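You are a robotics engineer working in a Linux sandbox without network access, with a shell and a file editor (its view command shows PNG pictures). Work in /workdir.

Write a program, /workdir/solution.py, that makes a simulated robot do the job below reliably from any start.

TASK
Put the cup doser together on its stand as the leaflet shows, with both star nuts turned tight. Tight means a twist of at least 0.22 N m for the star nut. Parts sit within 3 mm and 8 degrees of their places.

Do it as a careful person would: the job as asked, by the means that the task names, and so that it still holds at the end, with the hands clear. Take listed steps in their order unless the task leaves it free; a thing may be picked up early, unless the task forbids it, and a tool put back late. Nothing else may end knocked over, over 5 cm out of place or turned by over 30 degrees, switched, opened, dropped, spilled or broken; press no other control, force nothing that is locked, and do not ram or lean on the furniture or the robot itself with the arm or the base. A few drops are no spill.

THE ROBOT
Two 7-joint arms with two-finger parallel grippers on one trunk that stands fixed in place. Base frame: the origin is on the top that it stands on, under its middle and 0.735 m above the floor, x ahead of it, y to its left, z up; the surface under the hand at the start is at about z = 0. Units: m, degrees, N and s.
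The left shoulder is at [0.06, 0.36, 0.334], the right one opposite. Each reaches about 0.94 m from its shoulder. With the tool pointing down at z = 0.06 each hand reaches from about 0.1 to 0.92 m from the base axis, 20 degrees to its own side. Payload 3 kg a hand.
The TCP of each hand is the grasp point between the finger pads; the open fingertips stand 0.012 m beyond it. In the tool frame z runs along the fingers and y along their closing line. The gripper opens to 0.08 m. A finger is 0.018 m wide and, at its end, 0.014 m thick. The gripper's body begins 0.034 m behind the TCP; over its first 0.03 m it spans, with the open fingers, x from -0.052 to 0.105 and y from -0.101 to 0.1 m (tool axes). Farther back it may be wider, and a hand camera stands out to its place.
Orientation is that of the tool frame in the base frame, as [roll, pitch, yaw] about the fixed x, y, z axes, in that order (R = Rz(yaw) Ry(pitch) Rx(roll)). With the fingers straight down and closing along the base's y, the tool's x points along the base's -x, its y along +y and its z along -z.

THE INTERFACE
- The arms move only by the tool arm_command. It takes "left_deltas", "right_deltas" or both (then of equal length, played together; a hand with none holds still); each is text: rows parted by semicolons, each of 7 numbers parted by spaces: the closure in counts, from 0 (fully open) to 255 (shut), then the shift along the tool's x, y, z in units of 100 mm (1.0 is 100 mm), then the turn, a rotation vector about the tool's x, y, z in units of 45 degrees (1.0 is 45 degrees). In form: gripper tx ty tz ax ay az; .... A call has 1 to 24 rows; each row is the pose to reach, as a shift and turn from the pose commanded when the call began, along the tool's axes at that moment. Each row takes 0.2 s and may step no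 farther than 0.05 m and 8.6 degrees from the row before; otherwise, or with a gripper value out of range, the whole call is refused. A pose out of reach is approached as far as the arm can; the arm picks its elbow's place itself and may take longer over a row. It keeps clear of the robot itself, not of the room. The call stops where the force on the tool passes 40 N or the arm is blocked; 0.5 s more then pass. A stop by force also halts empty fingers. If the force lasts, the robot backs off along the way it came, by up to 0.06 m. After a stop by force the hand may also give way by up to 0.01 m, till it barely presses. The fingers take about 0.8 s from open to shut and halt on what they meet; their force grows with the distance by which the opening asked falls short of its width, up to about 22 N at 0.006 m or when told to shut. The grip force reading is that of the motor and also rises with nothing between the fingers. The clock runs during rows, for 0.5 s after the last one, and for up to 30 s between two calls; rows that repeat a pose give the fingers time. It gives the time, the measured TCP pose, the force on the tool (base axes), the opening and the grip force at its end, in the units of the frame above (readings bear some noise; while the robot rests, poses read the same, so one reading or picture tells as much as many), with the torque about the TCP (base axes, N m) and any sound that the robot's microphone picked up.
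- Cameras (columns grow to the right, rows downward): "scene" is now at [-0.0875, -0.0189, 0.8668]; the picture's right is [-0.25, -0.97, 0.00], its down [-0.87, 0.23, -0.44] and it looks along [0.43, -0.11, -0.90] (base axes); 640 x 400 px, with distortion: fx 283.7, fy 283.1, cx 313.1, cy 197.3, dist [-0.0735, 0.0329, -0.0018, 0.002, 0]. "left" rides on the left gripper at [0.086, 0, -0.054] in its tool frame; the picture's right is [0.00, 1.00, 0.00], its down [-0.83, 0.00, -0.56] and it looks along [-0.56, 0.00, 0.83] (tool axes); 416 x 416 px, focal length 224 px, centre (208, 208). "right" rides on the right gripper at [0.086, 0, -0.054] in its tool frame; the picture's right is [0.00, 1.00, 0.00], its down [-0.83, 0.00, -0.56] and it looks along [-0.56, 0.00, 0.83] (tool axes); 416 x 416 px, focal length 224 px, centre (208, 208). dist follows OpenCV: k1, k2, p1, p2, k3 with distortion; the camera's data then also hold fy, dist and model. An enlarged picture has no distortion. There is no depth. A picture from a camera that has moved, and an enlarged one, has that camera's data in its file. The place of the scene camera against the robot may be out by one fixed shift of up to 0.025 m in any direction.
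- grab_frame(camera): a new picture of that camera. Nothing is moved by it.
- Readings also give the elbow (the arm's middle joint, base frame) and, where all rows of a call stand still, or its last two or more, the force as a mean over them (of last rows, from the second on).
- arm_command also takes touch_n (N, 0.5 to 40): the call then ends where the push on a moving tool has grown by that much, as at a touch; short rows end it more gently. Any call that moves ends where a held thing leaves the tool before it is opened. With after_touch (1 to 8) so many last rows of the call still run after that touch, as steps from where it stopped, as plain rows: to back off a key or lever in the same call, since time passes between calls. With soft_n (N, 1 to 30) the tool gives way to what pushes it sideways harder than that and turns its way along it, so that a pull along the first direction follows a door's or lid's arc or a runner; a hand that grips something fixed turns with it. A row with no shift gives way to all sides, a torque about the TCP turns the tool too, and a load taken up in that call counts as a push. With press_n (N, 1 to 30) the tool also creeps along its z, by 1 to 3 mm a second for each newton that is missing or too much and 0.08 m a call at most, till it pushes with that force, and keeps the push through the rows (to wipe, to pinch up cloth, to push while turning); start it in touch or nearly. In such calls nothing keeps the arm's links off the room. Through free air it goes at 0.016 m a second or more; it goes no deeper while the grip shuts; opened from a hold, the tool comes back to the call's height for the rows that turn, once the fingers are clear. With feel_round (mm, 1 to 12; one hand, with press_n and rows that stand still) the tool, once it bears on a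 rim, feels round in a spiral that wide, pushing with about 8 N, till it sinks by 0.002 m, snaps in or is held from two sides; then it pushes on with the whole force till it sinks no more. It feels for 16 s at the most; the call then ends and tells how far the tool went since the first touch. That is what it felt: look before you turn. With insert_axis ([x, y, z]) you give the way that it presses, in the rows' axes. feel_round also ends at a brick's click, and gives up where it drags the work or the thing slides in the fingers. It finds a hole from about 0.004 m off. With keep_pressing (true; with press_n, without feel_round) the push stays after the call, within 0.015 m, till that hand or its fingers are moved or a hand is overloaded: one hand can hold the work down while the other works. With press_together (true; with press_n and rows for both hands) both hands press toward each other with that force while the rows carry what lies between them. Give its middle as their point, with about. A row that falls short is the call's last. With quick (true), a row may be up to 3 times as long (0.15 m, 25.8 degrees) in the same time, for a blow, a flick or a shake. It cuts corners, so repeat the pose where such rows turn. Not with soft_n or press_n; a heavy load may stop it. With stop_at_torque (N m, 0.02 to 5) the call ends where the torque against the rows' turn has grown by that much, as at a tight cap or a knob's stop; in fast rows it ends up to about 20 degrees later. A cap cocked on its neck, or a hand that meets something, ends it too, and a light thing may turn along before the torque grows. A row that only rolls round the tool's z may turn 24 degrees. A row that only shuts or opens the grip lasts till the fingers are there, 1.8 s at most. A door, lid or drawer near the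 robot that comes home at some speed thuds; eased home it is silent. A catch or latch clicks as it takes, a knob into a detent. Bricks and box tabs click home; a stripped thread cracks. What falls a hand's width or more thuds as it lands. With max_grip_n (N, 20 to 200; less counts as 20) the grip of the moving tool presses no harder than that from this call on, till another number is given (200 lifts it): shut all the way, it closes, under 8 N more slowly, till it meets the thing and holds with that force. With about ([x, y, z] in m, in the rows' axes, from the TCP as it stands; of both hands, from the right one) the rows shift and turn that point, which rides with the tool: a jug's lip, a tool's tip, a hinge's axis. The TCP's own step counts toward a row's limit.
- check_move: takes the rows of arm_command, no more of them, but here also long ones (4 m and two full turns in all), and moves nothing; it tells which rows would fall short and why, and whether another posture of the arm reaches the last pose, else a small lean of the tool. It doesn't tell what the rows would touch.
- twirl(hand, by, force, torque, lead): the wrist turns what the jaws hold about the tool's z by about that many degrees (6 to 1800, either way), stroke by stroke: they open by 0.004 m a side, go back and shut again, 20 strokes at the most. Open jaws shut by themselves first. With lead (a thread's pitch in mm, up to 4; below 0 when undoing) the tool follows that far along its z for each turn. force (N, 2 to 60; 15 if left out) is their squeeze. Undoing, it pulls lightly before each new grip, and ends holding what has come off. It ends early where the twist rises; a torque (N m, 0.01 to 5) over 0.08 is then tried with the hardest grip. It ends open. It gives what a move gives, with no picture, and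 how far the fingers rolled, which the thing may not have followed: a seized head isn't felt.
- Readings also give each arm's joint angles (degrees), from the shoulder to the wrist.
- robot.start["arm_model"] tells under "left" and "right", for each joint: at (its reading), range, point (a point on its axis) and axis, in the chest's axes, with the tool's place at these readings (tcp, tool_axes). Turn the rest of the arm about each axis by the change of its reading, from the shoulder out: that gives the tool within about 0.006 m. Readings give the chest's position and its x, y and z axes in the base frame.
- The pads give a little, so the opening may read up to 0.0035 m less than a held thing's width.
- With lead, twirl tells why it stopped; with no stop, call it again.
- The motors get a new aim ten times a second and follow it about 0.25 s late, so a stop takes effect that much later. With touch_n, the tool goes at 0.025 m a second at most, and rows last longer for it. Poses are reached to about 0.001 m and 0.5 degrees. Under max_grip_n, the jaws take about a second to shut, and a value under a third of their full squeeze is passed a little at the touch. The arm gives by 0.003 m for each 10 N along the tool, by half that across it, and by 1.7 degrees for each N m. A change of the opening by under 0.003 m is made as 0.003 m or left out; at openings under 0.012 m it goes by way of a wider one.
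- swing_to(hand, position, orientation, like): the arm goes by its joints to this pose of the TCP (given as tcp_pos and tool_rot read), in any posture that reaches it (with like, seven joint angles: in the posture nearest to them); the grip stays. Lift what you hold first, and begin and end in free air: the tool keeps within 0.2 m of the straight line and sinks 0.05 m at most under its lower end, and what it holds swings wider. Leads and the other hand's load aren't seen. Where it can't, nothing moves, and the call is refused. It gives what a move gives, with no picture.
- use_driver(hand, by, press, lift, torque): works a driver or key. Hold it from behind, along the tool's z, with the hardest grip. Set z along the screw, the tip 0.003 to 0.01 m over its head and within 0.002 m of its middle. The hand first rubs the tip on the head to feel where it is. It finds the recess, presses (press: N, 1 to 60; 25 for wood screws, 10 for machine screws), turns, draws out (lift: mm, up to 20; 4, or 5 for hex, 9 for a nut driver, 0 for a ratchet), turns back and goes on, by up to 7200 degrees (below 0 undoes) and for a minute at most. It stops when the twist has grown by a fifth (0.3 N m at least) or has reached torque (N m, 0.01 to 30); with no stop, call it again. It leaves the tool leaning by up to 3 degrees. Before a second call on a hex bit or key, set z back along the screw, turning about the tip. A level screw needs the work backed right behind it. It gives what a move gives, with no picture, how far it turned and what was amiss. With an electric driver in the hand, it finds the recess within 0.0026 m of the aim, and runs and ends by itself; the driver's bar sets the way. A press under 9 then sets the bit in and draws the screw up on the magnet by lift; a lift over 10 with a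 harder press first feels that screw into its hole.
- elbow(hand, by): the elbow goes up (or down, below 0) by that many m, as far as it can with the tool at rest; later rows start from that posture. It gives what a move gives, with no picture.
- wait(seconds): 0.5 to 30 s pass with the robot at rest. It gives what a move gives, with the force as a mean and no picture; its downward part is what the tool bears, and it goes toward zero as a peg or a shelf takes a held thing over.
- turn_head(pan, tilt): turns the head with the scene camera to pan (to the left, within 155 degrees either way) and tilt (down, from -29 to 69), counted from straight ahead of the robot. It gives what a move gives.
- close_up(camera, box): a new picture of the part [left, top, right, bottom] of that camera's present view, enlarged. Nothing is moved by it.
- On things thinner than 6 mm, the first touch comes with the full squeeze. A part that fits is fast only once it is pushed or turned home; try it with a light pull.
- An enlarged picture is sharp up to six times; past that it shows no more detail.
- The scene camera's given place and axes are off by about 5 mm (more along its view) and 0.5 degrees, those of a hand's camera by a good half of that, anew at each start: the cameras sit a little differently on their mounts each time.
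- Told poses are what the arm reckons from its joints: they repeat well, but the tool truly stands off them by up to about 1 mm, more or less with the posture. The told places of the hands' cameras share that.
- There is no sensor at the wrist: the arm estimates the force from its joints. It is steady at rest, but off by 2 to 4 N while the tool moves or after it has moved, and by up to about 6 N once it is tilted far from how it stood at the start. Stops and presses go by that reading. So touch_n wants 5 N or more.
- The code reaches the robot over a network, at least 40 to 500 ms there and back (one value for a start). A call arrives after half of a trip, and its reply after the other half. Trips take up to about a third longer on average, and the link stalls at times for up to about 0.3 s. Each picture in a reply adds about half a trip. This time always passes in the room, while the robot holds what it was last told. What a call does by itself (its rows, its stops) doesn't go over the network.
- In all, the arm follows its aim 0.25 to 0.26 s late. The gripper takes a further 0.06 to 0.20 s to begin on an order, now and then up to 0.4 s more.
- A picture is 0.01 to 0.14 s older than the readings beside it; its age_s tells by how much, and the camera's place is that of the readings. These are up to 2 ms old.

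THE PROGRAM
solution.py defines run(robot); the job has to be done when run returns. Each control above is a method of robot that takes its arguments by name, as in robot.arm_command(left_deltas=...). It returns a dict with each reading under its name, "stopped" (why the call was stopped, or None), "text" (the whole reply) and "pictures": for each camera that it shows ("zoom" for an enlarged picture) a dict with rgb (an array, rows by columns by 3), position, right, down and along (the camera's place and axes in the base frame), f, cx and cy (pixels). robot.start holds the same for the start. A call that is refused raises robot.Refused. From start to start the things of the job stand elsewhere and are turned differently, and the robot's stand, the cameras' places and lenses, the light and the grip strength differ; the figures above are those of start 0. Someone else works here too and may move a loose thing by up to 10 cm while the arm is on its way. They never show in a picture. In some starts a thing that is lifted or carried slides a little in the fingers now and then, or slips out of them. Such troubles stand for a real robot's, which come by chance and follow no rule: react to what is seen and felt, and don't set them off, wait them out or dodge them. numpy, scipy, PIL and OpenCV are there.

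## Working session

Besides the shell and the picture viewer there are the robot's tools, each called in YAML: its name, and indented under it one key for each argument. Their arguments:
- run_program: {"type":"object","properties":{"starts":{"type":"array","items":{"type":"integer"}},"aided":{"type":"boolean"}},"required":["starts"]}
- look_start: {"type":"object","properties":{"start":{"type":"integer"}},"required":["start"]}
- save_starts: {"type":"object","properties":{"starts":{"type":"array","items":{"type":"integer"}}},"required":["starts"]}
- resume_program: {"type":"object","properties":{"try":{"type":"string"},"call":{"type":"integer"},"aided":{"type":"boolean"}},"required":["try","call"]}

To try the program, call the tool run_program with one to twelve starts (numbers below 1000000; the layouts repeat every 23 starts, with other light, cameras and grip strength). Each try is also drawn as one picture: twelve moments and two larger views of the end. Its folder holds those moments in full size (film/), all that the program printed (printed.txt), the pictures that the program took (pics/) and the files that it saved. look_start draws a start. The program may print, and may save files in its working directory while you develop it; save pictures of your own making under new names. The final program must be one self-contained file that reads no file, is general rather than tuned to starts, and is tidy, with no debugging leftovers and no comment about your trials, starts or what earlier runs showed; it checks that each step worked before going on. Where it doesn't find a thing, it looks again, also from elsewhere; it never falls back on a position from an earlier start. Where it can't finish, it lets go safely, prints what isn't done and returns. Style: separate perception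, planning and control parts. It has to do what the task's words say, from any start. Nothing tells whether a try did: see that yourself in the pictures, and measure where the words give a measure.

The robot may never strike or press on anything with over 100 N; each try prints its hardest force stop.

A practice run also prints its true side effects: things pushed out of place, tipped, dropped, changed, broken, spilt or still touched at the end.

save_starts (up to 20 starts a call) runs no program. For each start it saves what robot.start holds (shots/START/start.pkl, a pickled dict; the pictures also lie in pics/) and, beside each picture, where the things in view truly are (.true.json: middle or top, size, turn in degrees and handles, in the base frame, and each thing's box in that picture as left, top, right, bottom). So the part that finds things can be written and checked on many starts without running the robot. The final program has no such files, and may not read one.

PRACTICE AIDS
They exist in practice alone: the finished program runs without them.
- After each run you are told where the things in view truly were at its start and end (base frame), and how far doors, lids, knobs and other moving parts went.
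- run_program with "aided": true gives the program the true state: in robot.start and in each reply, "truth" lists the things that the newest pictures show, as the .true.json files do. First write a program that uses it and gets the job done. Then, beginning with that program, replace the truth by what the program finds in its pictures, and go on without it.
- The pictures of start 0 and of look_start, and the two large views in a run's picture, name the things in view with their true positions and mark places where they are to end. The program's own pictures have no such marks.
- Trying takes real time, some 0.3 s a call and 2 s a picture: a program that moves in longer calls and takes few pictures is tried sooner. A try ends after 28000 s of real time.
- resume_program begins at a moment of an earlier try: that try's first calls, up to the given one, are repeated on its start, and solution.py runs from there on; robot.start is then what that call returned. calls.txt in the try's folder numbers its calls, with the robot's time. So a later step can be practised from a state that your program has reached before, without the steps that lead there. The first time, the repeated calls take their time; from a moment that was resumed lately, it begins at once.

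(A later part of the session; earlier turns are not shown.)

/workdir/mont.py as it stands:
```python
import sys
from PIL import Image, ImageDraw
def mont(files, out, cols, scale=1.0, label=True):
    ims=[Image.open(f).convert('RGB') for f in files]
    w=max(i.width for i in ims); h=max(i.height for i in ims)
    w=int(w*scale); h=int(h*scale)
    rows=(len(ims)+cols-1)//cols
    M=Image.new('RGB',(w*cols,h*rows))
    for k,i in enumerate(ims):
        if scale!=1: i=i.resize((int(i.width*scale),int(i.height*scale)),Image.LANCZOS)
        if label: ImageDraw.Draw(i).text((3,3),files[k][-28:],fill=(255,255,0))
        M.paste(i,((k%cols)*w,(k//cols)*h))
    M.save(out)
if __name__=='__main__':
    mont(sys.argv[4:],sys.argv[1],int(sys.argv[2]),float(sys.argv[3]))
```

View /workdir/v/a.png

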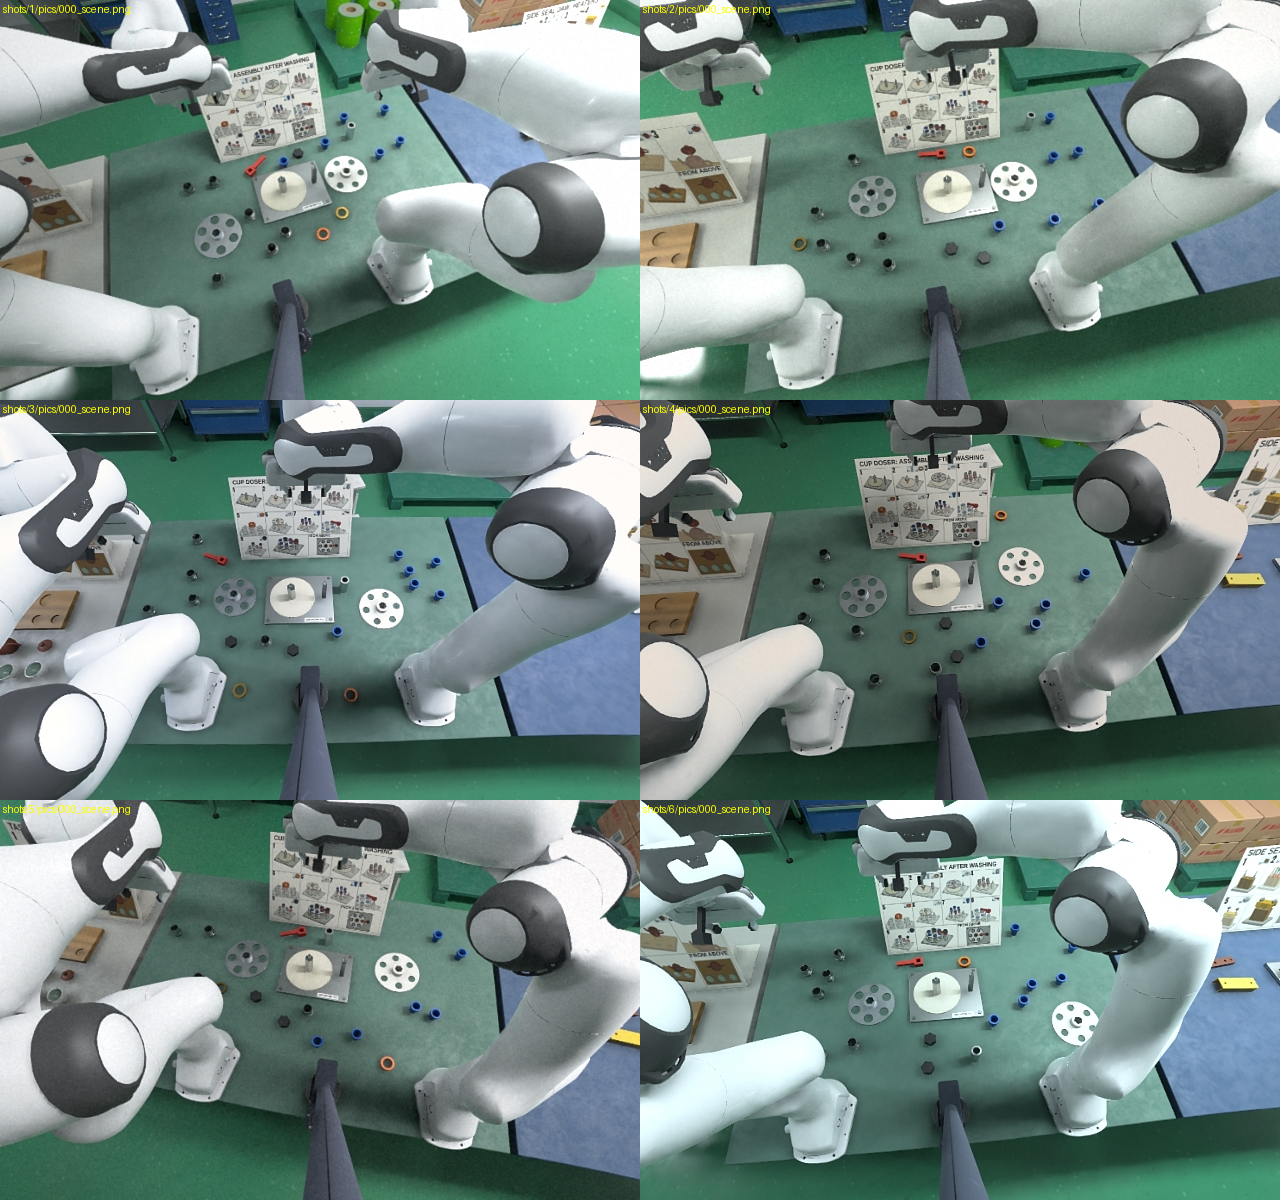

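View /workdir/v/b.png

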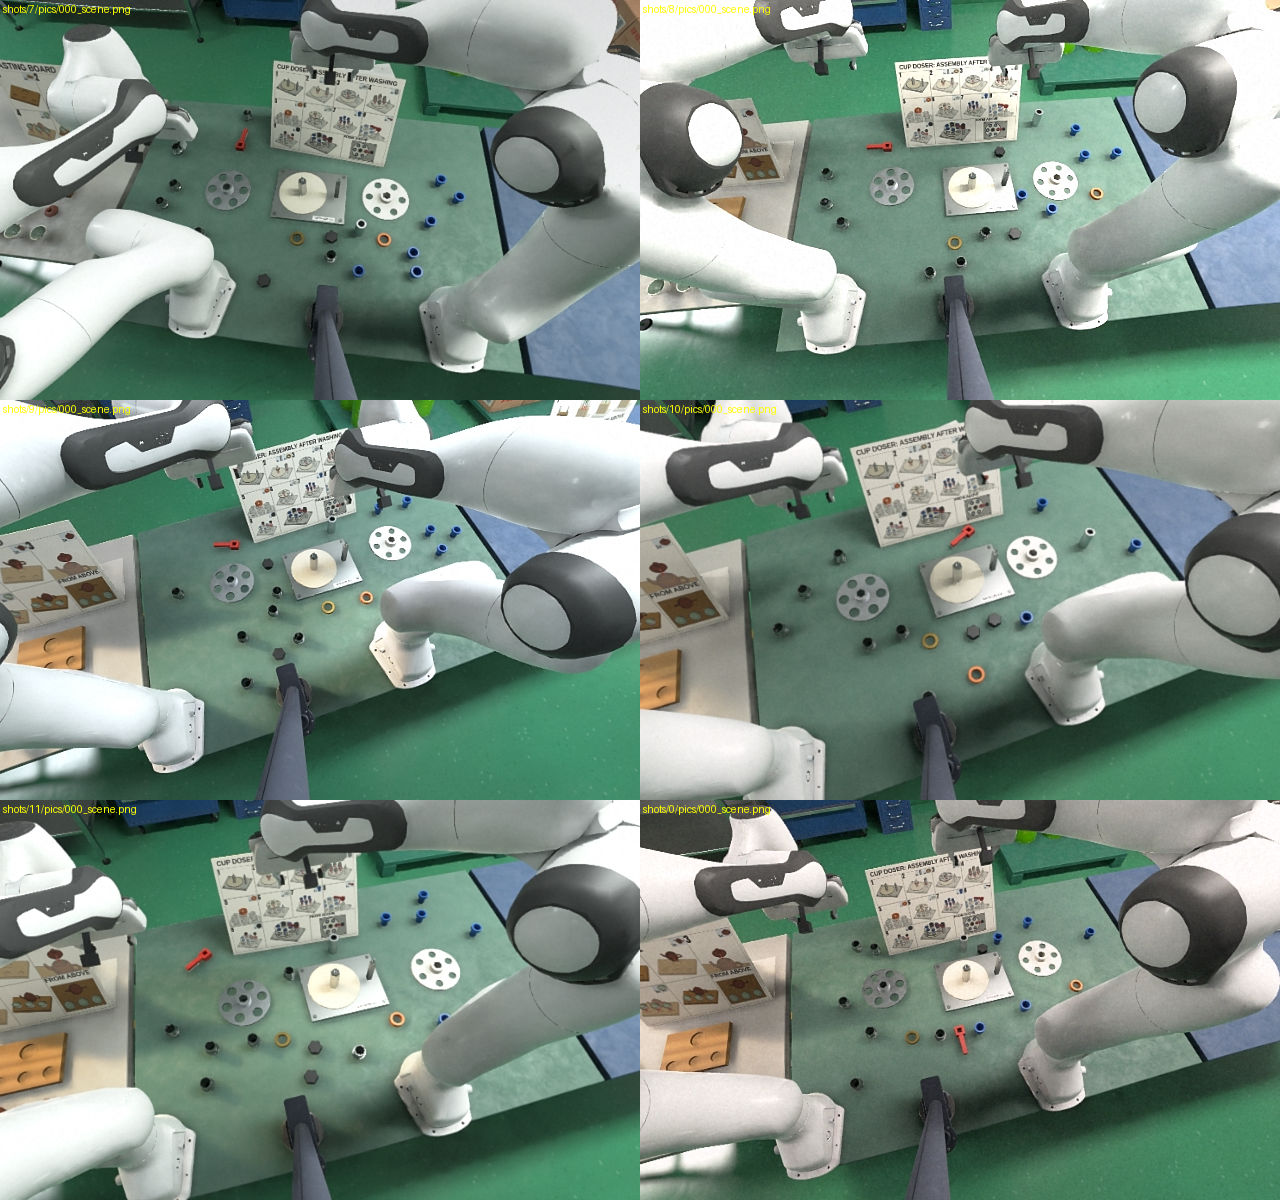

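```bash
cd /workdir; cat > solution.py <<'EOF'
import numpy as np, time
from scipy.spatial.transform import Rotation as Rot
from PIL import Image
def rot(rpy): return Rot.from_euler('xyz', rpy, degrees=True).as_matrix()
def run(robot):
    s = robot.start
    r = robot.swing_to(hand='right', position=[0.45,-0.6,0.4], orientation=[180,0,180])
    print(r['text'], r['pictures'].keys())
    r = robot.arm_command(left_deltas='0 0 0.3 0 0 0 0')
    print(r['text'], r['pictures'].keys())
    r = robot.grab_frame(camera='scene')
    print(r['text'], r.keys())
    for y in (58,88,114):
        for x in (252,284,316,346):
            r = robot.close_up(camera='scene', box=[x-4,y-2,x+44,y+30])
    # hand camera facing leaflet
    r = robot.swing_to(hand='right', position=[0.53,-0.12,0.22], orientation=[180,0,180])
    r = robot.grab_frame(camera='right')
    r = robot.close_up(camera='right', box=[0,0,208,208])
EOF
```

```text
(no output)
```

run_program:
  starts: [8]

```text
start 8: the program ran to its end; ended at 18 s after 18 calls; force stops 0; side effects: none; picture: runs/003_start8/film.png
truly, at the start (base frame, m): thrust ring middle [0.197, -0.015, 0.005], turned -102.0 degrees; cup disc middle [0.427, 0.187, 0.013], turned -55.0 degrees; dose spacer middle [0.324, -0.519, 0.007], turned 55.0 degrees; liner disc middle [0.393, -0.39, 0.013], turned -87.0 degrees; dosing cup middle [0.128, -0.026, 0.019], turned -72.0 degrees; cup liner middle [0.272, -0.339, 0.02], turned 39.0 degrees; dosing cup middle [0.216, -0.113, 0.019], turned 24.0 degrees; dosing cup middle [0.292, 0.347, 0.019], turned 155.0 degrees; cup liner middle [0.333, -0.251, 0.02], turned 175.0 degrees; dosing cup middle [0.106, 0.069, 0.019], turned 88.0 degrees; cup liner middle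 [0.594, -0.514, 0.02], turned 72.0 degrees; dosing cup middle [0.49, 0.418, 0.019], turned 13.0 degrees; cup liner middle [0.472, -0.512, 0.02], turned -131.0 degrees; dosing cup middle [0.368, 0.409, 0.019], turned -130.0 degrees; cup liner middle [0.473, -0.634, 0.02], turned -45.0 degrees; post sleeve middle [0.656, -0.376, 0.036], turned 76.0 degrees
truly, at the end (base frame, m): thrust ring middle [0.197, -0.015, 0.005], turned -102.0 degrees; cup disc middle [0.427, 0.187, 0.013], turned -55.0 degrees; dose spacer middle [0.324, -0.519, 0.007], turned 55.0 degrees; liner disc middle [0.393, -0.39, 0.013], turned -87.0 degrees; dosing cup middle [0.128, -0.026, 0.019], turned -72.0 degrees; cup liner middle [0.272, -0.339, 0.02], turned 39.0 degrees; dosing cup middle [0.216, -0.113, 0.019], turned 24.0 degrees; dosing cup middle [0.292, 0.347, 0.019], turned 155.0 degrees; cup liner middle [0.333, -0.251, 0.02], turned 175.0 degrees; dosing cup middle [0.106, 0.069, 0.019], turned 88.0 degrees; cup liner middle [0.594, -0.514, 0.02], turned 72.0 degrees; dosing cup middle [0.49, 0.418, 0.019], turned 13.0 degrees; cup liner middle [0.472, -0.512, 0.02], turned -131.0 degrees; dosing cup middle [0.368, 0.409, 0.019], turned -130.0 degrees; cup liner middle [0.473, -0.634, 0.02], turned -45.0 degrees; post sleeve middle [0.656, -0.376, 0.036], turned 76.0 degrees
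t: 2.0
left_tcp_pos: [0.6175, 0.2755, 0.3599]
left_tool_rot: [180.0, 0.0, 180.0]
left_ft_force: [0.3, 0.2, -0.4]
left_wrist_torque: [0.0, -0.01, -0.05]
left_width: 0.08
left_gripper_force: 0.0
left_joint angles: [5.0, 1.6, 3.6, 112.3, -0.1, 66.1, 8.7]
left_elbow: [0.1511, 0.347, 0.648]
right_tcp_pos: [0.4493, -0.6006, 0.4005]
right_tool_rot: [-179.8, 0.2, -179.9]
right_ft_force: [2.1, -0.5, -0.7]
right_wrist_torque: [0.18, 0.22, -0.08]
right_width: 0.08
right_gripper_force: 0.1
right_joint angles: [1.1, -21.0, -29.0, 127.8, -10.7, 70.8, -22.9]
right_elbow: [0.0139, -0.4009, 0.6551]
chest position: [-0.0002, 0.0, 0.334]
chest axes: [[1.0, -0.0004, 0.0], [0.0004, 1.0, 0.0], [0.0, 0.0, 1.0]]
head pan, tilt: [-5.8, 62.5] dict_keys([])
t: 3.3
left_tcp_pos: [0.6174, 0.3064, 0.3599]
left_tool_rot: [180.0, 0.0, 180.0]
left_ft_force: [0.0, -0.8, -0.8]
left_wrist_torque: [0.09, -0.14, 0.16]
left_width: 0.08
left_gripper_force: 0.1
left_joint angles: [3.4, 1.0, 2.1, 113.2, 0.0, 65.9, 5.5]
left_elbow: [0.147, 0.3521, 0.649]
right_tcp_pos: [0.4498, -0.5996, 0.4001]
right_tool_rot: [-180.0, -0.1, -179.8]
right_ft_force: [1.8, -0.3, -0.2]
right_wrist_torque: [0.27, 0.18, 0.01]
right_width: 0.08
right_gripper_force: 0.1
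right_joint angles: [1.1, -20.8, -29.0, 127.6, -10.5, 71.2, -23.0]
right_elbow: [0.016, -0.4011, 0.655]
left joints allow a turn about the tool's z of: [210.0, -110.0]
chest position: [-0.0001, 0.0001, 0.334]
chest axes: [[1.0, 0.0, 0.0], [0.0, 1.0, 0.0], [0.0, 0.0, 1.0]]
head pan, tilt: [-5.8, 62.5] dict_keys([])
taken dict_keys(['stopped', 'text', 'taken', 'pictures'])
```

```bash
cd /workdir; ls runs/003_start8/pics; cat runs/003_start8/calls.txt; cd runs/003_start8/pics; python3 ../../../mont.py ../../../v/a.png 2 1 004_zoom.png 005_zoom.png 006_zoom.png 007_zoom.png 008_zoom.png 009_zoom.png;  python3 ../../../mont.py ../../../v/b.png 2 1 01[0-5]_zoom.png; cat 004_zoom.json; file *.png | head -20
```

```text
000_left.json
000_left.png
000_right.json
000_right.png
000_scene.json
000_scene.png
003_scene.json
003_scene.png
004_zoom.json
004_zoom.png
005_zoom.json
005_zoom.png
006_zoom.json
006_zoom.png
007_zoom.json
007_zoom.png
008_zoom.json
008_zoom.png
009_zoom.json
009_zoom.png
010_zoom.json
010_zoom.png
012_zoom.json
012_zoom.png
013_zoom.json
013_zoom.png
014_zoom.json
014_zoom.png
015_zoom.json
015_zoom.png
016_zoom.json
016_zoom.png
019_right.json
019_right.png
020_zoom.json
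020_zoom.png
1 2.0 s swing_to
2 3.3 s arm_command
3 3.8 s grab_frame
4 4.6 s close_up
5 5.5 s close_up
6 6.2 s close_up
7 7.0 s close_up
8 7.8 s close_up
9 8.7 s close_up
10 9.5 s close_up
11 10.3 s close_up
12 11.1 s close_up
13 11.9 s close_up
14 12.7 s close_up
15 13.5 s close_up
16 16.4 s swing_to
17 16.9 s grab_frame
18 17.8 s close_up
{"position": [-0.0834, -0.0078, 0.8684], "right": [-0.1013, -0.9949, 0.0], "down": [-0.8822, 0.0898, -0.4622], "along": [0.4598, -0.0468, -0.8868], "f": 3387.9, "cx": 815.1, "cy": 1702.9, "age_s": 0.049}bash: file: command not found
```

View /workdir/v/a.png

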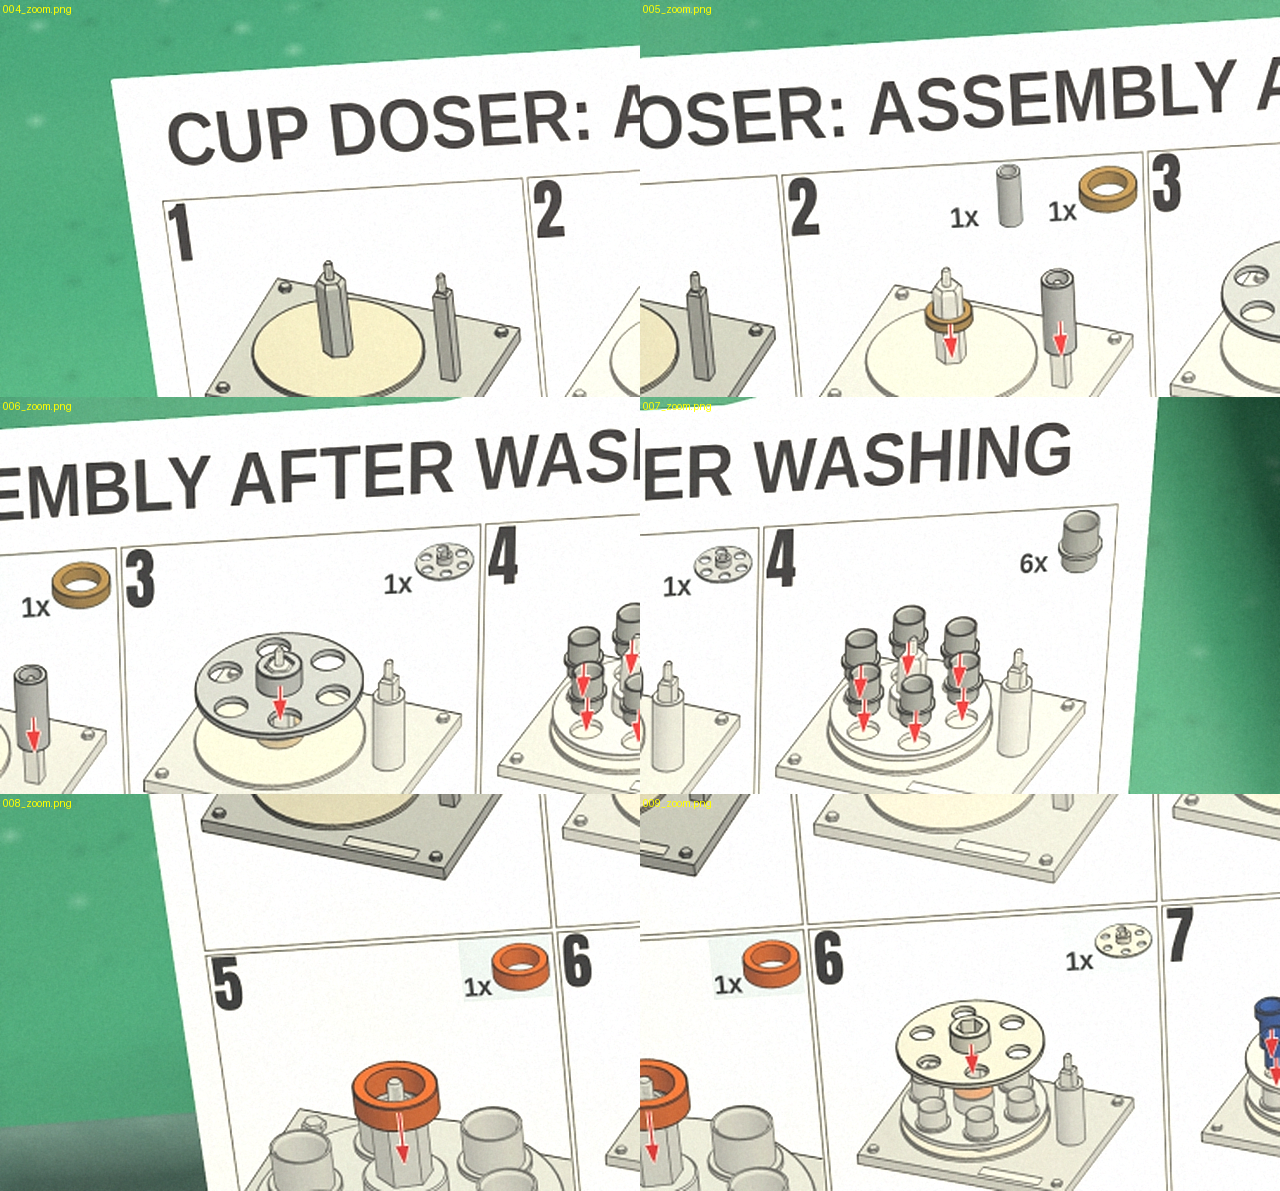

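View /workdir/v/b.png

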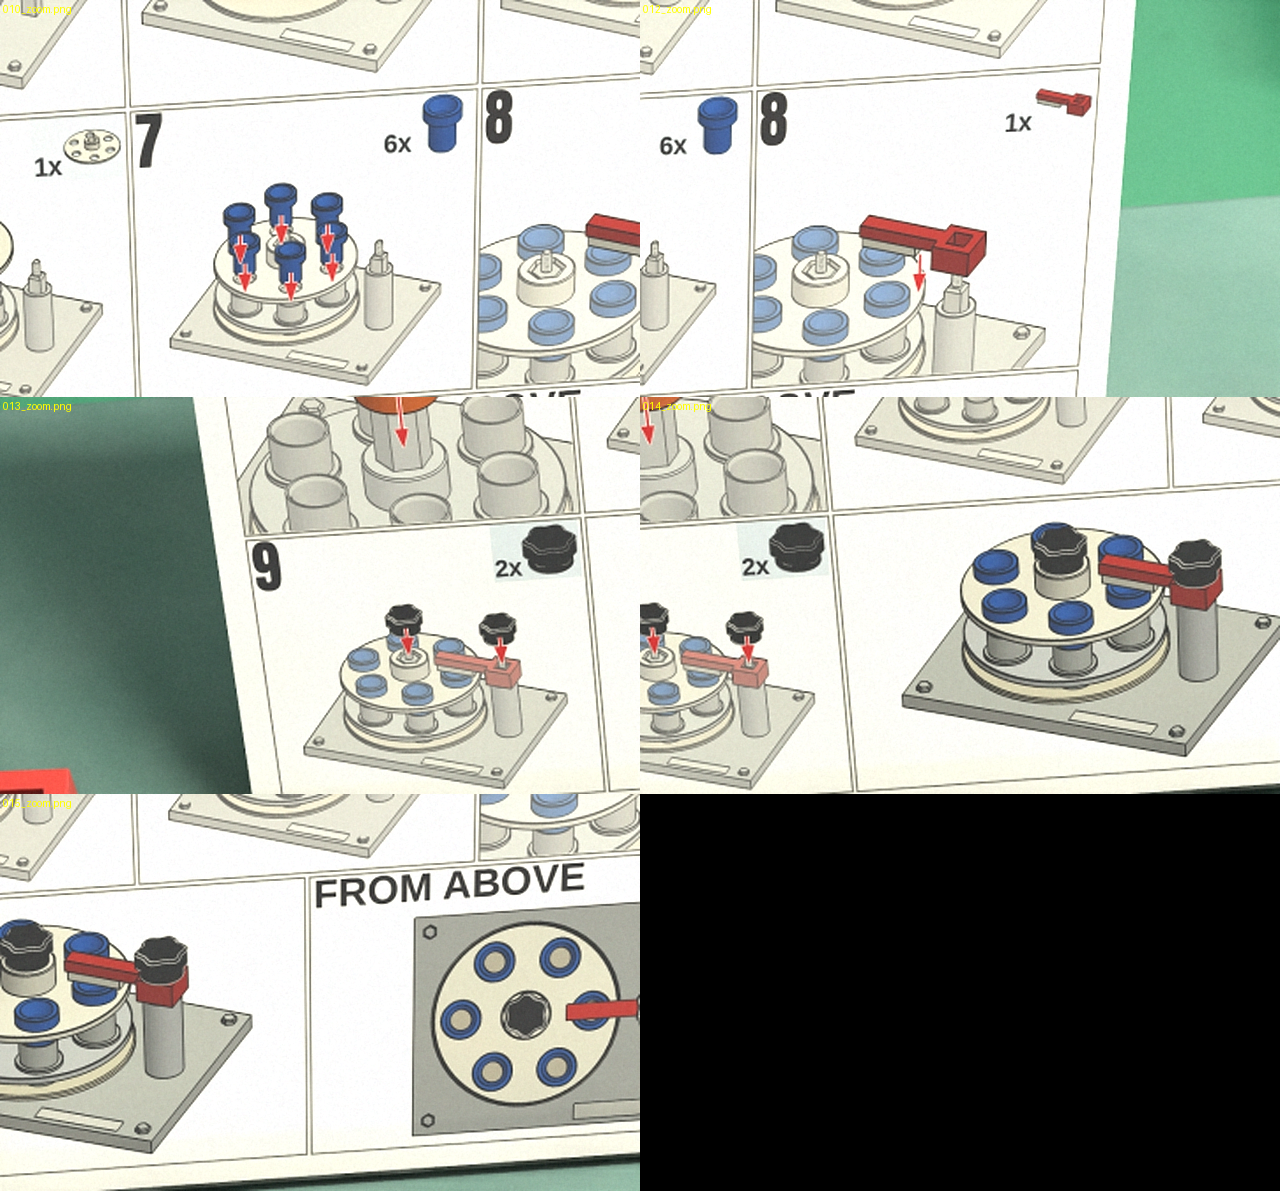

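look_start:
  start: 10

```text
t: 0.0
left_tcp_pos: [0.5352, 0.1189, 0.3038]
left_tool_rot: [-180.0, 0.1, 179.9]
left_ft_force: [0.0, 0.0, 0.0]
left_wrist_torque: [0.0, 0.0, 0.0]
left_width: 0.08
left_gripper_force: 0.1
left_joint angles: [20.4, -0.8, 6.5, 123.9, 0.0, 56.8, 26.8]
left_elbow: [0.1288, 0.324, 0.651]
right_tcp_pos: [0.4423, -0.3098, 0.3322]
right_tool_rot: [180.0, -0.1, -180.0]
right_ft_force: [0.0, 0.0, 0.0]
right_wrist_torque: [0.0, 0.0, 0.0]
right_width: 0.08
right_gripper_force: 0.0
right_joint angles: [3.0, -28.6, 4.1, 147.2, 2.2, 61.6, 5.6]
right_elbow: [-0.0192, -0.3579, 0.6511]
chest position: [-0.0001, 0.0001, 0.3339]
chest axes: [[1.0, 0.0, 0.0], [0.0, 1.0, 0.0], [0.0, 0.0, 1.0]]
head pan, tilt: [-18.6, 63.6]
pictures: runs/004_start10/pics/000_scene.png, runs/004_start10/pics/000_right.png, runs/004_start10/pics/000_left.png
```

```bash
cd /workdir; for s in 0 1 2 3 4 5 6 7 8 9 10 11; do for c in left right; do python3 -c "
import json
t=json.load(open('shots/$s/pics/000_$c.true.json'))
for x in t['things']:
    if x['name'] not in ('dosing cup','cup liner','thrust ring','cup disc','liner disc','dose spacer','post sleeve'): print($s,'$c',x)
"; done; done; python3 -c "
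import pickle
d=pickle.load(open('shots/0/start.pkl','rb'))
print(d.keys()); print({k:(v if k!='rgb' else v.shape) for k,v in d['pictures']['scene'].items()});print({k:(v if k!='rgb' else v.shape) for k,v in d['pictures']['left'].items()})"
```

```text
10 left {'name': 'leaf scraper', 'centre': [0.533, -0.255, 0.01], 'size': [0.093, 0.03, 0.02], 'yaw': -61.0, 'tilt': 0, 'foot_top_z': [0.0, 0.02]}
10 left {'name': 'star nut', 'centre': [0.232, -0.246, 0.011], 'size': [0.04, 0.034, 0.022], 'yaw': -172.0, 'tilt': 0, 'foot_top_z': [0.0, 0.022]}
10 right {'name': 'leaf scraper', 'centre': [0.533, -0.255, 0.01], 'size': [0.093, 0.03, 0.02], 'yaw': -61.0, 'tilt': 0, 'foot_top_z': [0.0, 0.02], 'box': [212, 156, 264, 191]}
10 right {'name': 'star nut', 'centre': [0.232, -0.246, 0.011], 'size': [0.04, 0.034, 0.022], 'yaw': -172.0, 'tilt': 0, 'foot_top_z': [0.0, 0.022]}
dict_keys(['stopped', 'text', 't', 'left_tcp_pos', 'left_tool_rot', 'left_ft_force', 'left_wrist_torque', 'left_width', 'left_gripper_force', 'left_joint angles', 'left_elbow', 'right_tcp_pos', 'right_tool_rot', 'right_ft_force', 'right_wrist_torque', 'right_width', 'right_gripper_force', 'right_joint angles', 'right_elbow', 'chest position', 'chest axes', 'head pan, tilt', 'pictures', 'arm_model'])
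{'position': array([-0.0875, -0.0189,  0.8668]), 'right': array([-0.2518, -0.9678,  0.    ]), 'down': array([-0.8677,  0.2258, -0.4429]), 'along': array([ 0.4286, -0.1115, -0.8966]), 'f': 283.7, 'cx': 313.1, 'cy': 197.3, 'fy': 283.1, 'dist': array([-0.0735,  0.0329, -0.0018,  0.002 ,  0.    ]), 'model': 'radial', 'age_s': 0.073, 'rgb': (400, 640, 3)}
{'position': array([0.4333, 0.2026, 0.3498]), 'right': array([2.6e-03, 1.0e+00, 1.0e-04]), 'down': array([ 0.8273, -0.0022,  0.5618]), 'along': array([ 0.5618, -0.0014, -0.8273]), 'f': 224.4, 'cx': 208.0, 'cy': 208.0, 'age_s': 0.082, 'rgb': (416, 416, 3)}
```

View /workdir/runs/004_start10/pics/000_scene.png

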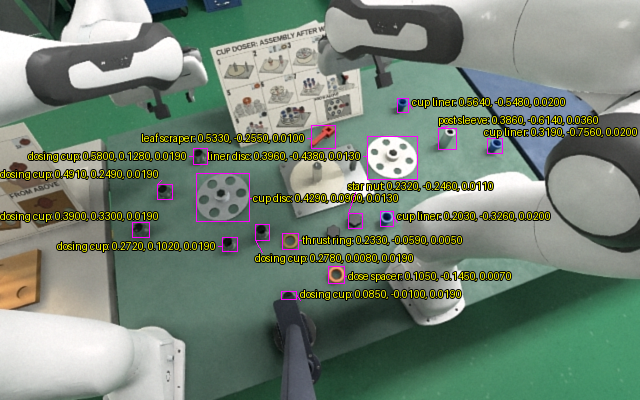

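```bash
cd /workdir; python3 mont.py v/a.png 2 1.5 runs/003_start8/pics/019_right.png runs/003_start8/pics/020_zoom.png runs/004_start10/pics/000_right.png  runs/004_start10/pics/000_left.png; cat runs/003_start8/pics/020_zoom.json
```

```text
{"position": [0.4448, -0.1199, 0.2757], "right": [0.0041, 1.0, 0.0003], "down": [0.8265, -0.0036, 0.5628], "along": [0.5628, -0.002, -0.8265], "f": 448.9, "cx": 416.0, "cy": 416.0, "age_s": 0.047}
```

View /workdir/v/a.png

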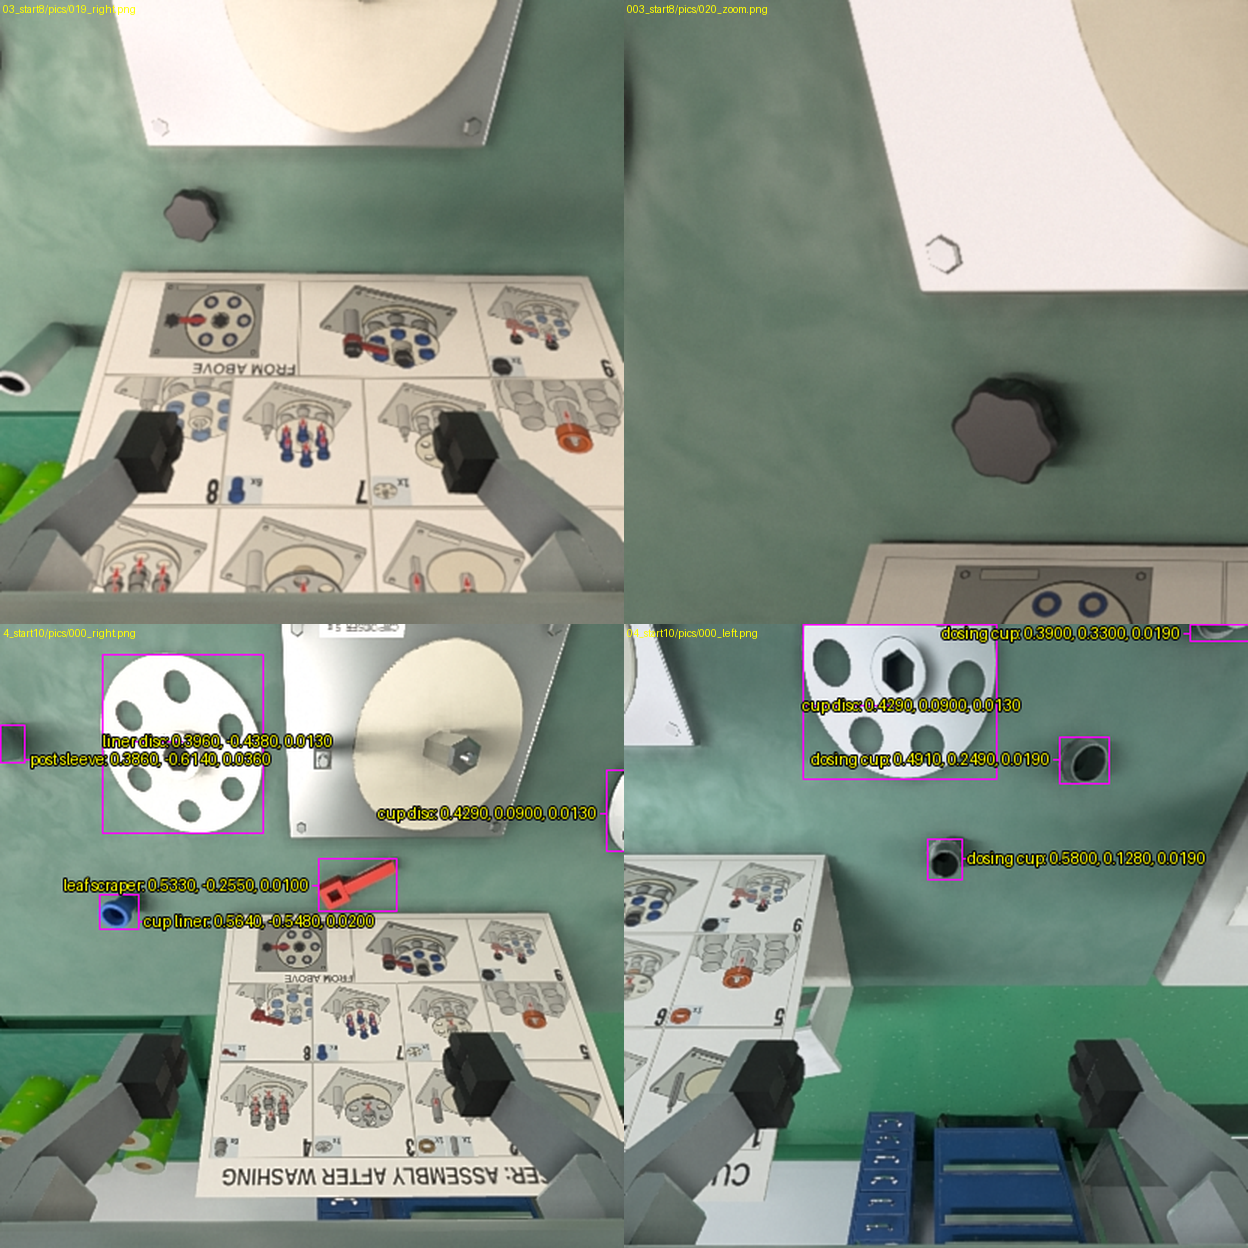

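```bash
cd /workdir; cat > devlib.py <<'EOF'
import numpy as np, time, pickle
from scipy.spatial.transform import Rotation as Rot
def rot(rpy): return Rot.from_euler('xyz', rpy, degrees=True).as_matrix()
def rpy(R): return Rot.from_matrix(R).as_euler('xyz', degrees=True)
def down(yaw=0, tilt=0):
    """yaw 0: camera toward robot. tilt>0: camera lowered (looks more level)"""
    return rot([0,0,yaw]) @ np.diag([-1.,1,-1]) @ rot([0,-tilt,0])
CAMP=np.array([0.086,0,-0.054]); CAMA=np.array([-0.5624,0,0.8269])
class Dev:
    def __init__(s, robot):
        s.r=robot; s.last=robot.start; s.grip={'left':0,'right':0}; s.log=[]
        s.cmd={h:s.pose(h) for h in ('left','right')}
    def pose(s,h): return np.array(s.last[h+'_tcp_pos']), rot(s.last[h+'_tool_rot'])
    def swing(s,h,p,R,**k):
        s.last=s.r.swing_to(hand=h,position=[float(x) for x in p],orientation=[float(x) for x in rpy(R)],**k); s.cmd[h]=(np.array(p,float),R); return s.last
    def move(s,h,p,R=None,g=None,step=0.04,hold=1,**k):
        if g is not None: s.grip[h]=g
        p=np.array(p,float)
        while True:
            p0,R0=s.cmd[h]
            if R is None: R=R0
            d=R0.T@(p-p0); rv=Rot.from_matrix(R0.T@R).as_rotvec(degrees=True)
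            n=int(max(1,np.ceil(np.linalg.norm(d)/step),np.ceil(np.linalg.norm(rv)/8)))
            m=min(n,24-hold)
            fr=[(i+1)/n for i in range(m)]; fr+= [fr[-1]]*hold
            rows=';'.join('%d '%s.grip[h]+' '.join('%.5f'%x for x in np.r_[d*f*10,rv*f/45]) for f in fr)
            s.last=s.r.arm_command(**{h+'_deltas':rows},**k)
            s.cmd[h]=(p0+R0@d*fr[-1], R0@Rot.from_rotvec(rv*fr[-1],degrees=True).as_matrix())
            if s.last['stopped']:
                print('STOP',s.last['stopped']); s.cmd[h]=s.pose(h); return s.last
            if m==n: return s.last
    def aim(s,h,target,dist,yaw,tilt):
        R=down(yaw,tilt); c=np.array(target)-R@CAMA*dist
        return c-R@CAMP,R
    def zoom(s,h,target,half,tag=''):
        p,R=s.pose(h); c=p+R@CAMP
        v=R.T@(np.array(target)-c); z=v@CAMA; u=208+224.4*v[1]/z; w=208+224.4*(v@np.array([-0.8269,0,-0.5624]))/z
        hp=max(35,224.4*half/z)
        box=[int(max(0,u-hp)),int(max(0,w-hp)),int(min(416,u+hp)),int(min(416,w+hp))]
        r=s.r.close_up(camera=h,box=box); s.keep(r['pictures']['zoom'],h,tag); return r
    def frame(s,h,tag=''):
        r=s.r.grab_frame(camera=h); s.keep(r['pictures'][h],h,tag); return r['pictures'][h]
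    def keep(s,pic,h,tag):
        s.log.append(dict(pic=pic,cam=h,tag=tag,state={k:v for k,v in s.last.items() if k not in('pictures','text')}))
    def save(s): pickle.dump(s.log,open('log.pkl','wb'))
EOF
cat > exp1.py <<'EOF'
def run(robot):
    d=Dev(robot)
    try:
        d.swing('left',[0.35,0.5,0.4],down(0))
        S=np.array([0.405,-0.03,0.06])
        for yaw,tilt,dist in [(0,-34,0.25),(0,0,0.22),(0,25,0.22),(45,10,0.22),(90,10,0.25),(-45,10,0.22),(-90,10,0.22)]:
            p,R=d.aim('right',S+[0,-0.04,0],dist,yaw,tilt)
            print(p)
            if p[2]<0.15: p[2]=0.15
            d.move('right',p,R,hold=3)
            print(d.last['right_tcp_pos'],p,d.last['right_tool_rot'],rpy(R),d.last['right_joint angles'])
            d.frame('right','stand')
            d.zoom('right',S,0.05,'shaft')
            d.zoom('right',S+[0,-0.115,0],0.05,'post')
    finally: d.save()
EOF
cat devlib.py exp1.py > solution.py
python3 - <<'EOF'
import json,numpy as np,cv2
c=json.load(open('/workdir/shots/8/pics/000_scene.json'))
K=np.array([[c['f'],0,c['cx']],[0,c['fy'],c['cy']],[0,0,1]])
for uv,z in [((331,191),0.015),((365,187),0.012),((376,234),0.022),((359,152),.022),((240,146),.02)]:
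    n=cv2.undistortPoints(np.array([[uv]],float),K,np.array(c['dist']))[0,0]
    v=np.array(c['right'])*n[0]+np.array(c['down'])*n[1]+np.array(c['along']);p=np.array(c['position'])
    print(p+v*(z-p[2])/v[2])
EOF
```

```text
[ 0.37697474 -0.11574697  0.015     ]
[ 0.38232734 -0.23451798  0.012     ]
[ 0.20609529 -0.23521554  0.022     ]
[ 0.5237811 -0.2373552  0.022    ]
[0.59784739 0.19572884 0.02      ]
```

```bash
cd /workdir; cat > exp1.py <<'EOF'
def run(robot):
    d=Dev(robot)
    try:
        d.swing('left',[0.35,0.5,0.4],down(0))
        S=np.array([0.377,-0.116,0.06])
        for yaw,tilt,dist in [(0,-34,0.25),(0,0,0.22),(0,20,0.24),(45,10,0.22),(90,10,0.25),(-45,10,0.22),(-90,10,0.25)]:
            p,R=d.aim('right',S+[0,-0.05,0],dist,yaw,tilt)
            if p[2]<0.15: p[2]=0.15
            d.move('right',p,R,hold=3)
            print(d.last['t'],d.last['right_tcp_pos'],p.round(4),d.last['right_tool_rot'],rpy(R).round(1),d.last['right_joint angles'])
            d.frame('right','stand')
            d.zoom('right',S,0.06,'shaft')
            d.zoom('right',S+[0,-0.115,0],0.06,'post')
        d.move('right',[0.35,-0.3,0.25],down(0))
        for name,T,half in [('ldisc',[0.393,-0.39,0.013],0.09),('spacer',[0.324,-0.519,0.007],0.03),('liner',[0.472,-0.634,0.02],0.035),('sleeve',[0.656,-0.376,0.036],0.05),('nut',[0.206,-0.235,0.011],0.035),('cup',[0.216,-0.113,0.019],0.035),('ring',[0.197,-0.015,0.005],0.035)]:
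            for yaw,tilt,dist in [(0,-34,0.22),(0,0,0.2),(40,25,0.26)]:
                if T[0]<0.3 and yaw==40: yaw=-100
                p,R=d.aim('right',T,dist,yaw,tilt)
                if p[2]<0.13: p[2]=0.13
                if name=='sleeve' and yaw==40: p,R=d.aim('right',T,dist,-40,tilt); p[2]=max(p[2],0.13)
                d.move('right',p,R,hold=3)
                print(name,d.last['t'],d.last['right_tcp_pos'],p.round(4),d.last['right_tool_rot'],rpy(R).round(1),d.last['right_joint angles'])
                d.zoom('right',T,half,name)
            d.move('right',d.cmd['right'][0]*[1,1,0]+[0,0,0.22],down(0))
    finally: d.save()
EOF
cat devlib.py exp1.py > solution.py
```

```text
(no output)
```

run_program:
  starts: [8]

```text
start 8: the program ran to its end; ended at 145 s after 79 calls; force stops 1, the hardest at 84 N; side effects: none; picture: runs/005_start8/film.png
truly, at the start (base frame, m): thrust ring middle [0.197, -0.015, 0.005], turned -102.0 degrees; cup disc middle [0.427, 0.187, 0.013], turned -55.0 degrees; dose spacer middle [0.324, -0.519, 0.007], turned 55.0 degrees; liner disc middle [0.393, -0.39, 0.013], turned -87.0 degrees; dosing cup middle [0.128, -0.026, 0.019], turned -72.0 degrees; cup liner middle [0.272, -0.339, 0.02], turned 39.0 degrees; dosing cup middle [0.216, -0.113, 0.019], turned 24.0 degrees; dosing cup middle [0.292, 0.347, 0.019], turned 155.0 degrees; cup liner middle [0.333, -0.251, 0.02], turned 175.0 degrees; dosing cup middle [0.106, 0.069, 0.019], turned 88.0 degrees; cup liner middle [0.594, -0.514, 0.02], turned 72.0 degrees; dosing cup middle [0.49, 0.418, 0.019], turned 13.0 degrees; cup liner middle [0.472, -0.512, 0.02], turned -131.0 degrees; dosing cup middle [0.368, 0.409, 0.019], turned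 -130.0 degrees; cup liner middle [0.473, -0.634, 0.02], turned -45.0 degrees; post sleeve middle [0.656, -0.376, 0.036], turned 76.0 degrees
truly, at the end (base frame, m): thrust ring middle [0.197, -0.015, 0.005], turned -102.0 degrees; cup disc middle [0.427, 0.187, 0.013], turned -55.0 degrees; dosing cup middle [0.128, -0.026, 0.019], turned -72.0 degrees; dosing cup middle [0.216, -0.113, 0.019], turned 24.0 degrees; dosing cup middle [0.292, 0.347, 0.019], turned 155.0 degrees; dosing cup middle [0.106, 0.069, 0.019], turned 88.0 degrees; cup liner middle [0.594, -0.514, 0.02], turned 72.0 degrees; dosing cup middle [0.49, 0.418, 0.019], turned 13.0 degrees; dosing cup middle [0.368, 0.409, 0.019], turned -130.0 degrees; post sleeve middle [0.655, -0.376, 0.036], turned 74.0 degrees; leaf scraper middle [0.596, 0.235, 0.01], turned -93.0 degrees; star nut middle [0.528, -0.212, 0.011], turned 107.0 degrees
2301 -0.5978  0.13  ] [176.4, 12.7, -155.8] [-180.   25. -140.] [-115.6, -98.3, 81.9, 173.6, 90.0, 110.5, -132.0]
liner 72.6 [0.4951, -0.6536, 0.1173] [ 0.5123 -0.634   0.1471] [-172.8, -45.1, 160.8] [180. -34. 180.] [-153.9, -83.3, 100.2, 91.3, 46.0, 106.2, -49.8]
liner 75.9 [0.429, -0.6368, 0.1152] [ 0.4455 -0.634   0.1314] [-174.6, -11.3, 164.9] [180.   0. 180.] [-130.9, -78.8, 95.5, 132.5, 72.6, 78.1, -65.2]
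liner 79.5 [0.3474, -0.6949, 0.1442] [ 0.3781 -0.7128  0.1405] [176.8, 13.0, -155.9] [-180.   25. -140.] [-144.9, -62.7, 90.4, 141.5, 81.0, 79.4, -129.9]
sleeve 89.1 [0.6946, -0.4755, 0.0895] [ 0.6963 -0.376   0.1631] [-173.3, -41.7, 161.1] [180. -34. 180.] [-16.4, 79.6, 24.2, 25.9, -22.1, 118.8, 10.9]
sleeve 93.0 [0.6278, -0.4597, 0.0827] [ 0.6295 -0.376   0.1474] [-174.7, -7.9, 165.2] [180.   0. 180.] [-43.1, 36.7, 35.6, 112.8, -33.8, 50.1, 27.9]
sleeve 96.6 [0.5842, -0.3657, 0.0939] [ 0.5621 -0.2972  0.1565] [-170.5, 22.1, 129.2] [180.  25. 140.] [-18.1, 21.9, 20.5, 130.7, -57.7, 37.1, 103.0]
nut 103.4 [0.2945, -0.2263, 0.1133] [ 0.2463 -0.235   0.1381] [-172.9, -41.6, 161.0] [180. -34. 180.] [-35.8, 4.6, 54.0, 154.5, 16.4, 62.1, 22.7]
nut 106.3 [0.2329, -0.2097, 0.1145] [ 0.1795 -0.235   0.13  ] [-174.7, -9.3, 164.6] [180.   0. 180.] [-18.1, -61.4, 81.8, 173.7, 73.6, 72.1, 5.7]
nut 109.4 [0.2649, -0.1656, 0.1063] [ 0.2273 -0.1142  0.1315] [-163.9, 6.6, 125.1] [180.  25.  80.] [-29.2, -67.9, 92.3, 159.6, 68.1, 76.8, 53.4]
STOP stopped in row 6 (right hand): the force on the tool passed its limit at 84 N (the readings are from after the stop); the commanded pose is now the measured one
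cup 116.1 [0.2925, -0.1517, 0.1292] [ 0.2563 -0.113   0.1461] [154.8, -38.4, -125.6] [180. -34. 180.] [-69.5, -33.9, 105.9, 140.1, 37.3, 85.6, -42.6]
cup 120.2 [0.1898, -0.1141, 0.1312] [ 0.1895 -0.113   0.1304] [-179.9, -0.2, -179.7] [180.   0. 180.] [4.3, -58.7, 80.7, 171.1, 75.5, 60.8, 14.1]
cup 125.2 [0.2312, -0.0096, 0.1397] [0.2373 0.0078 0.1395] [-176.9, 22.1, 95.1] [180.  25.  80.] [-26.8, -49.3, 96.0, 140.3, 43.2, 68.2, 118.6]
ring 132.4 [0.2354, -0.0312, 0.1305] [ 0.2373 -0.015   0.1321] [175.9, -36.4, -163.8] [180. -34. 180.] [-5.6, 13.4, 56.5, 143.4, 15.7, 57.6, 26.4]
ring 135.9 [0.171, -0.0473, 0.1312] [ 0.1705 -0.015   0.13  ] [176.3, -2.2, -166.1] [180.   0. 180.] [12.4, -23.5, 68.4, 165.7, 53.1, 32.3, 17.9]
ring 140.4 [0.1858, 0.06, 0.1356] [0.2183 0.1058 0.13  ] [-174.6, 17.8, 111.8] [180.  25.  80.] [-29.2, -37.1, 105.4, 134.6, 34.2, 59.5, 118.7]
```

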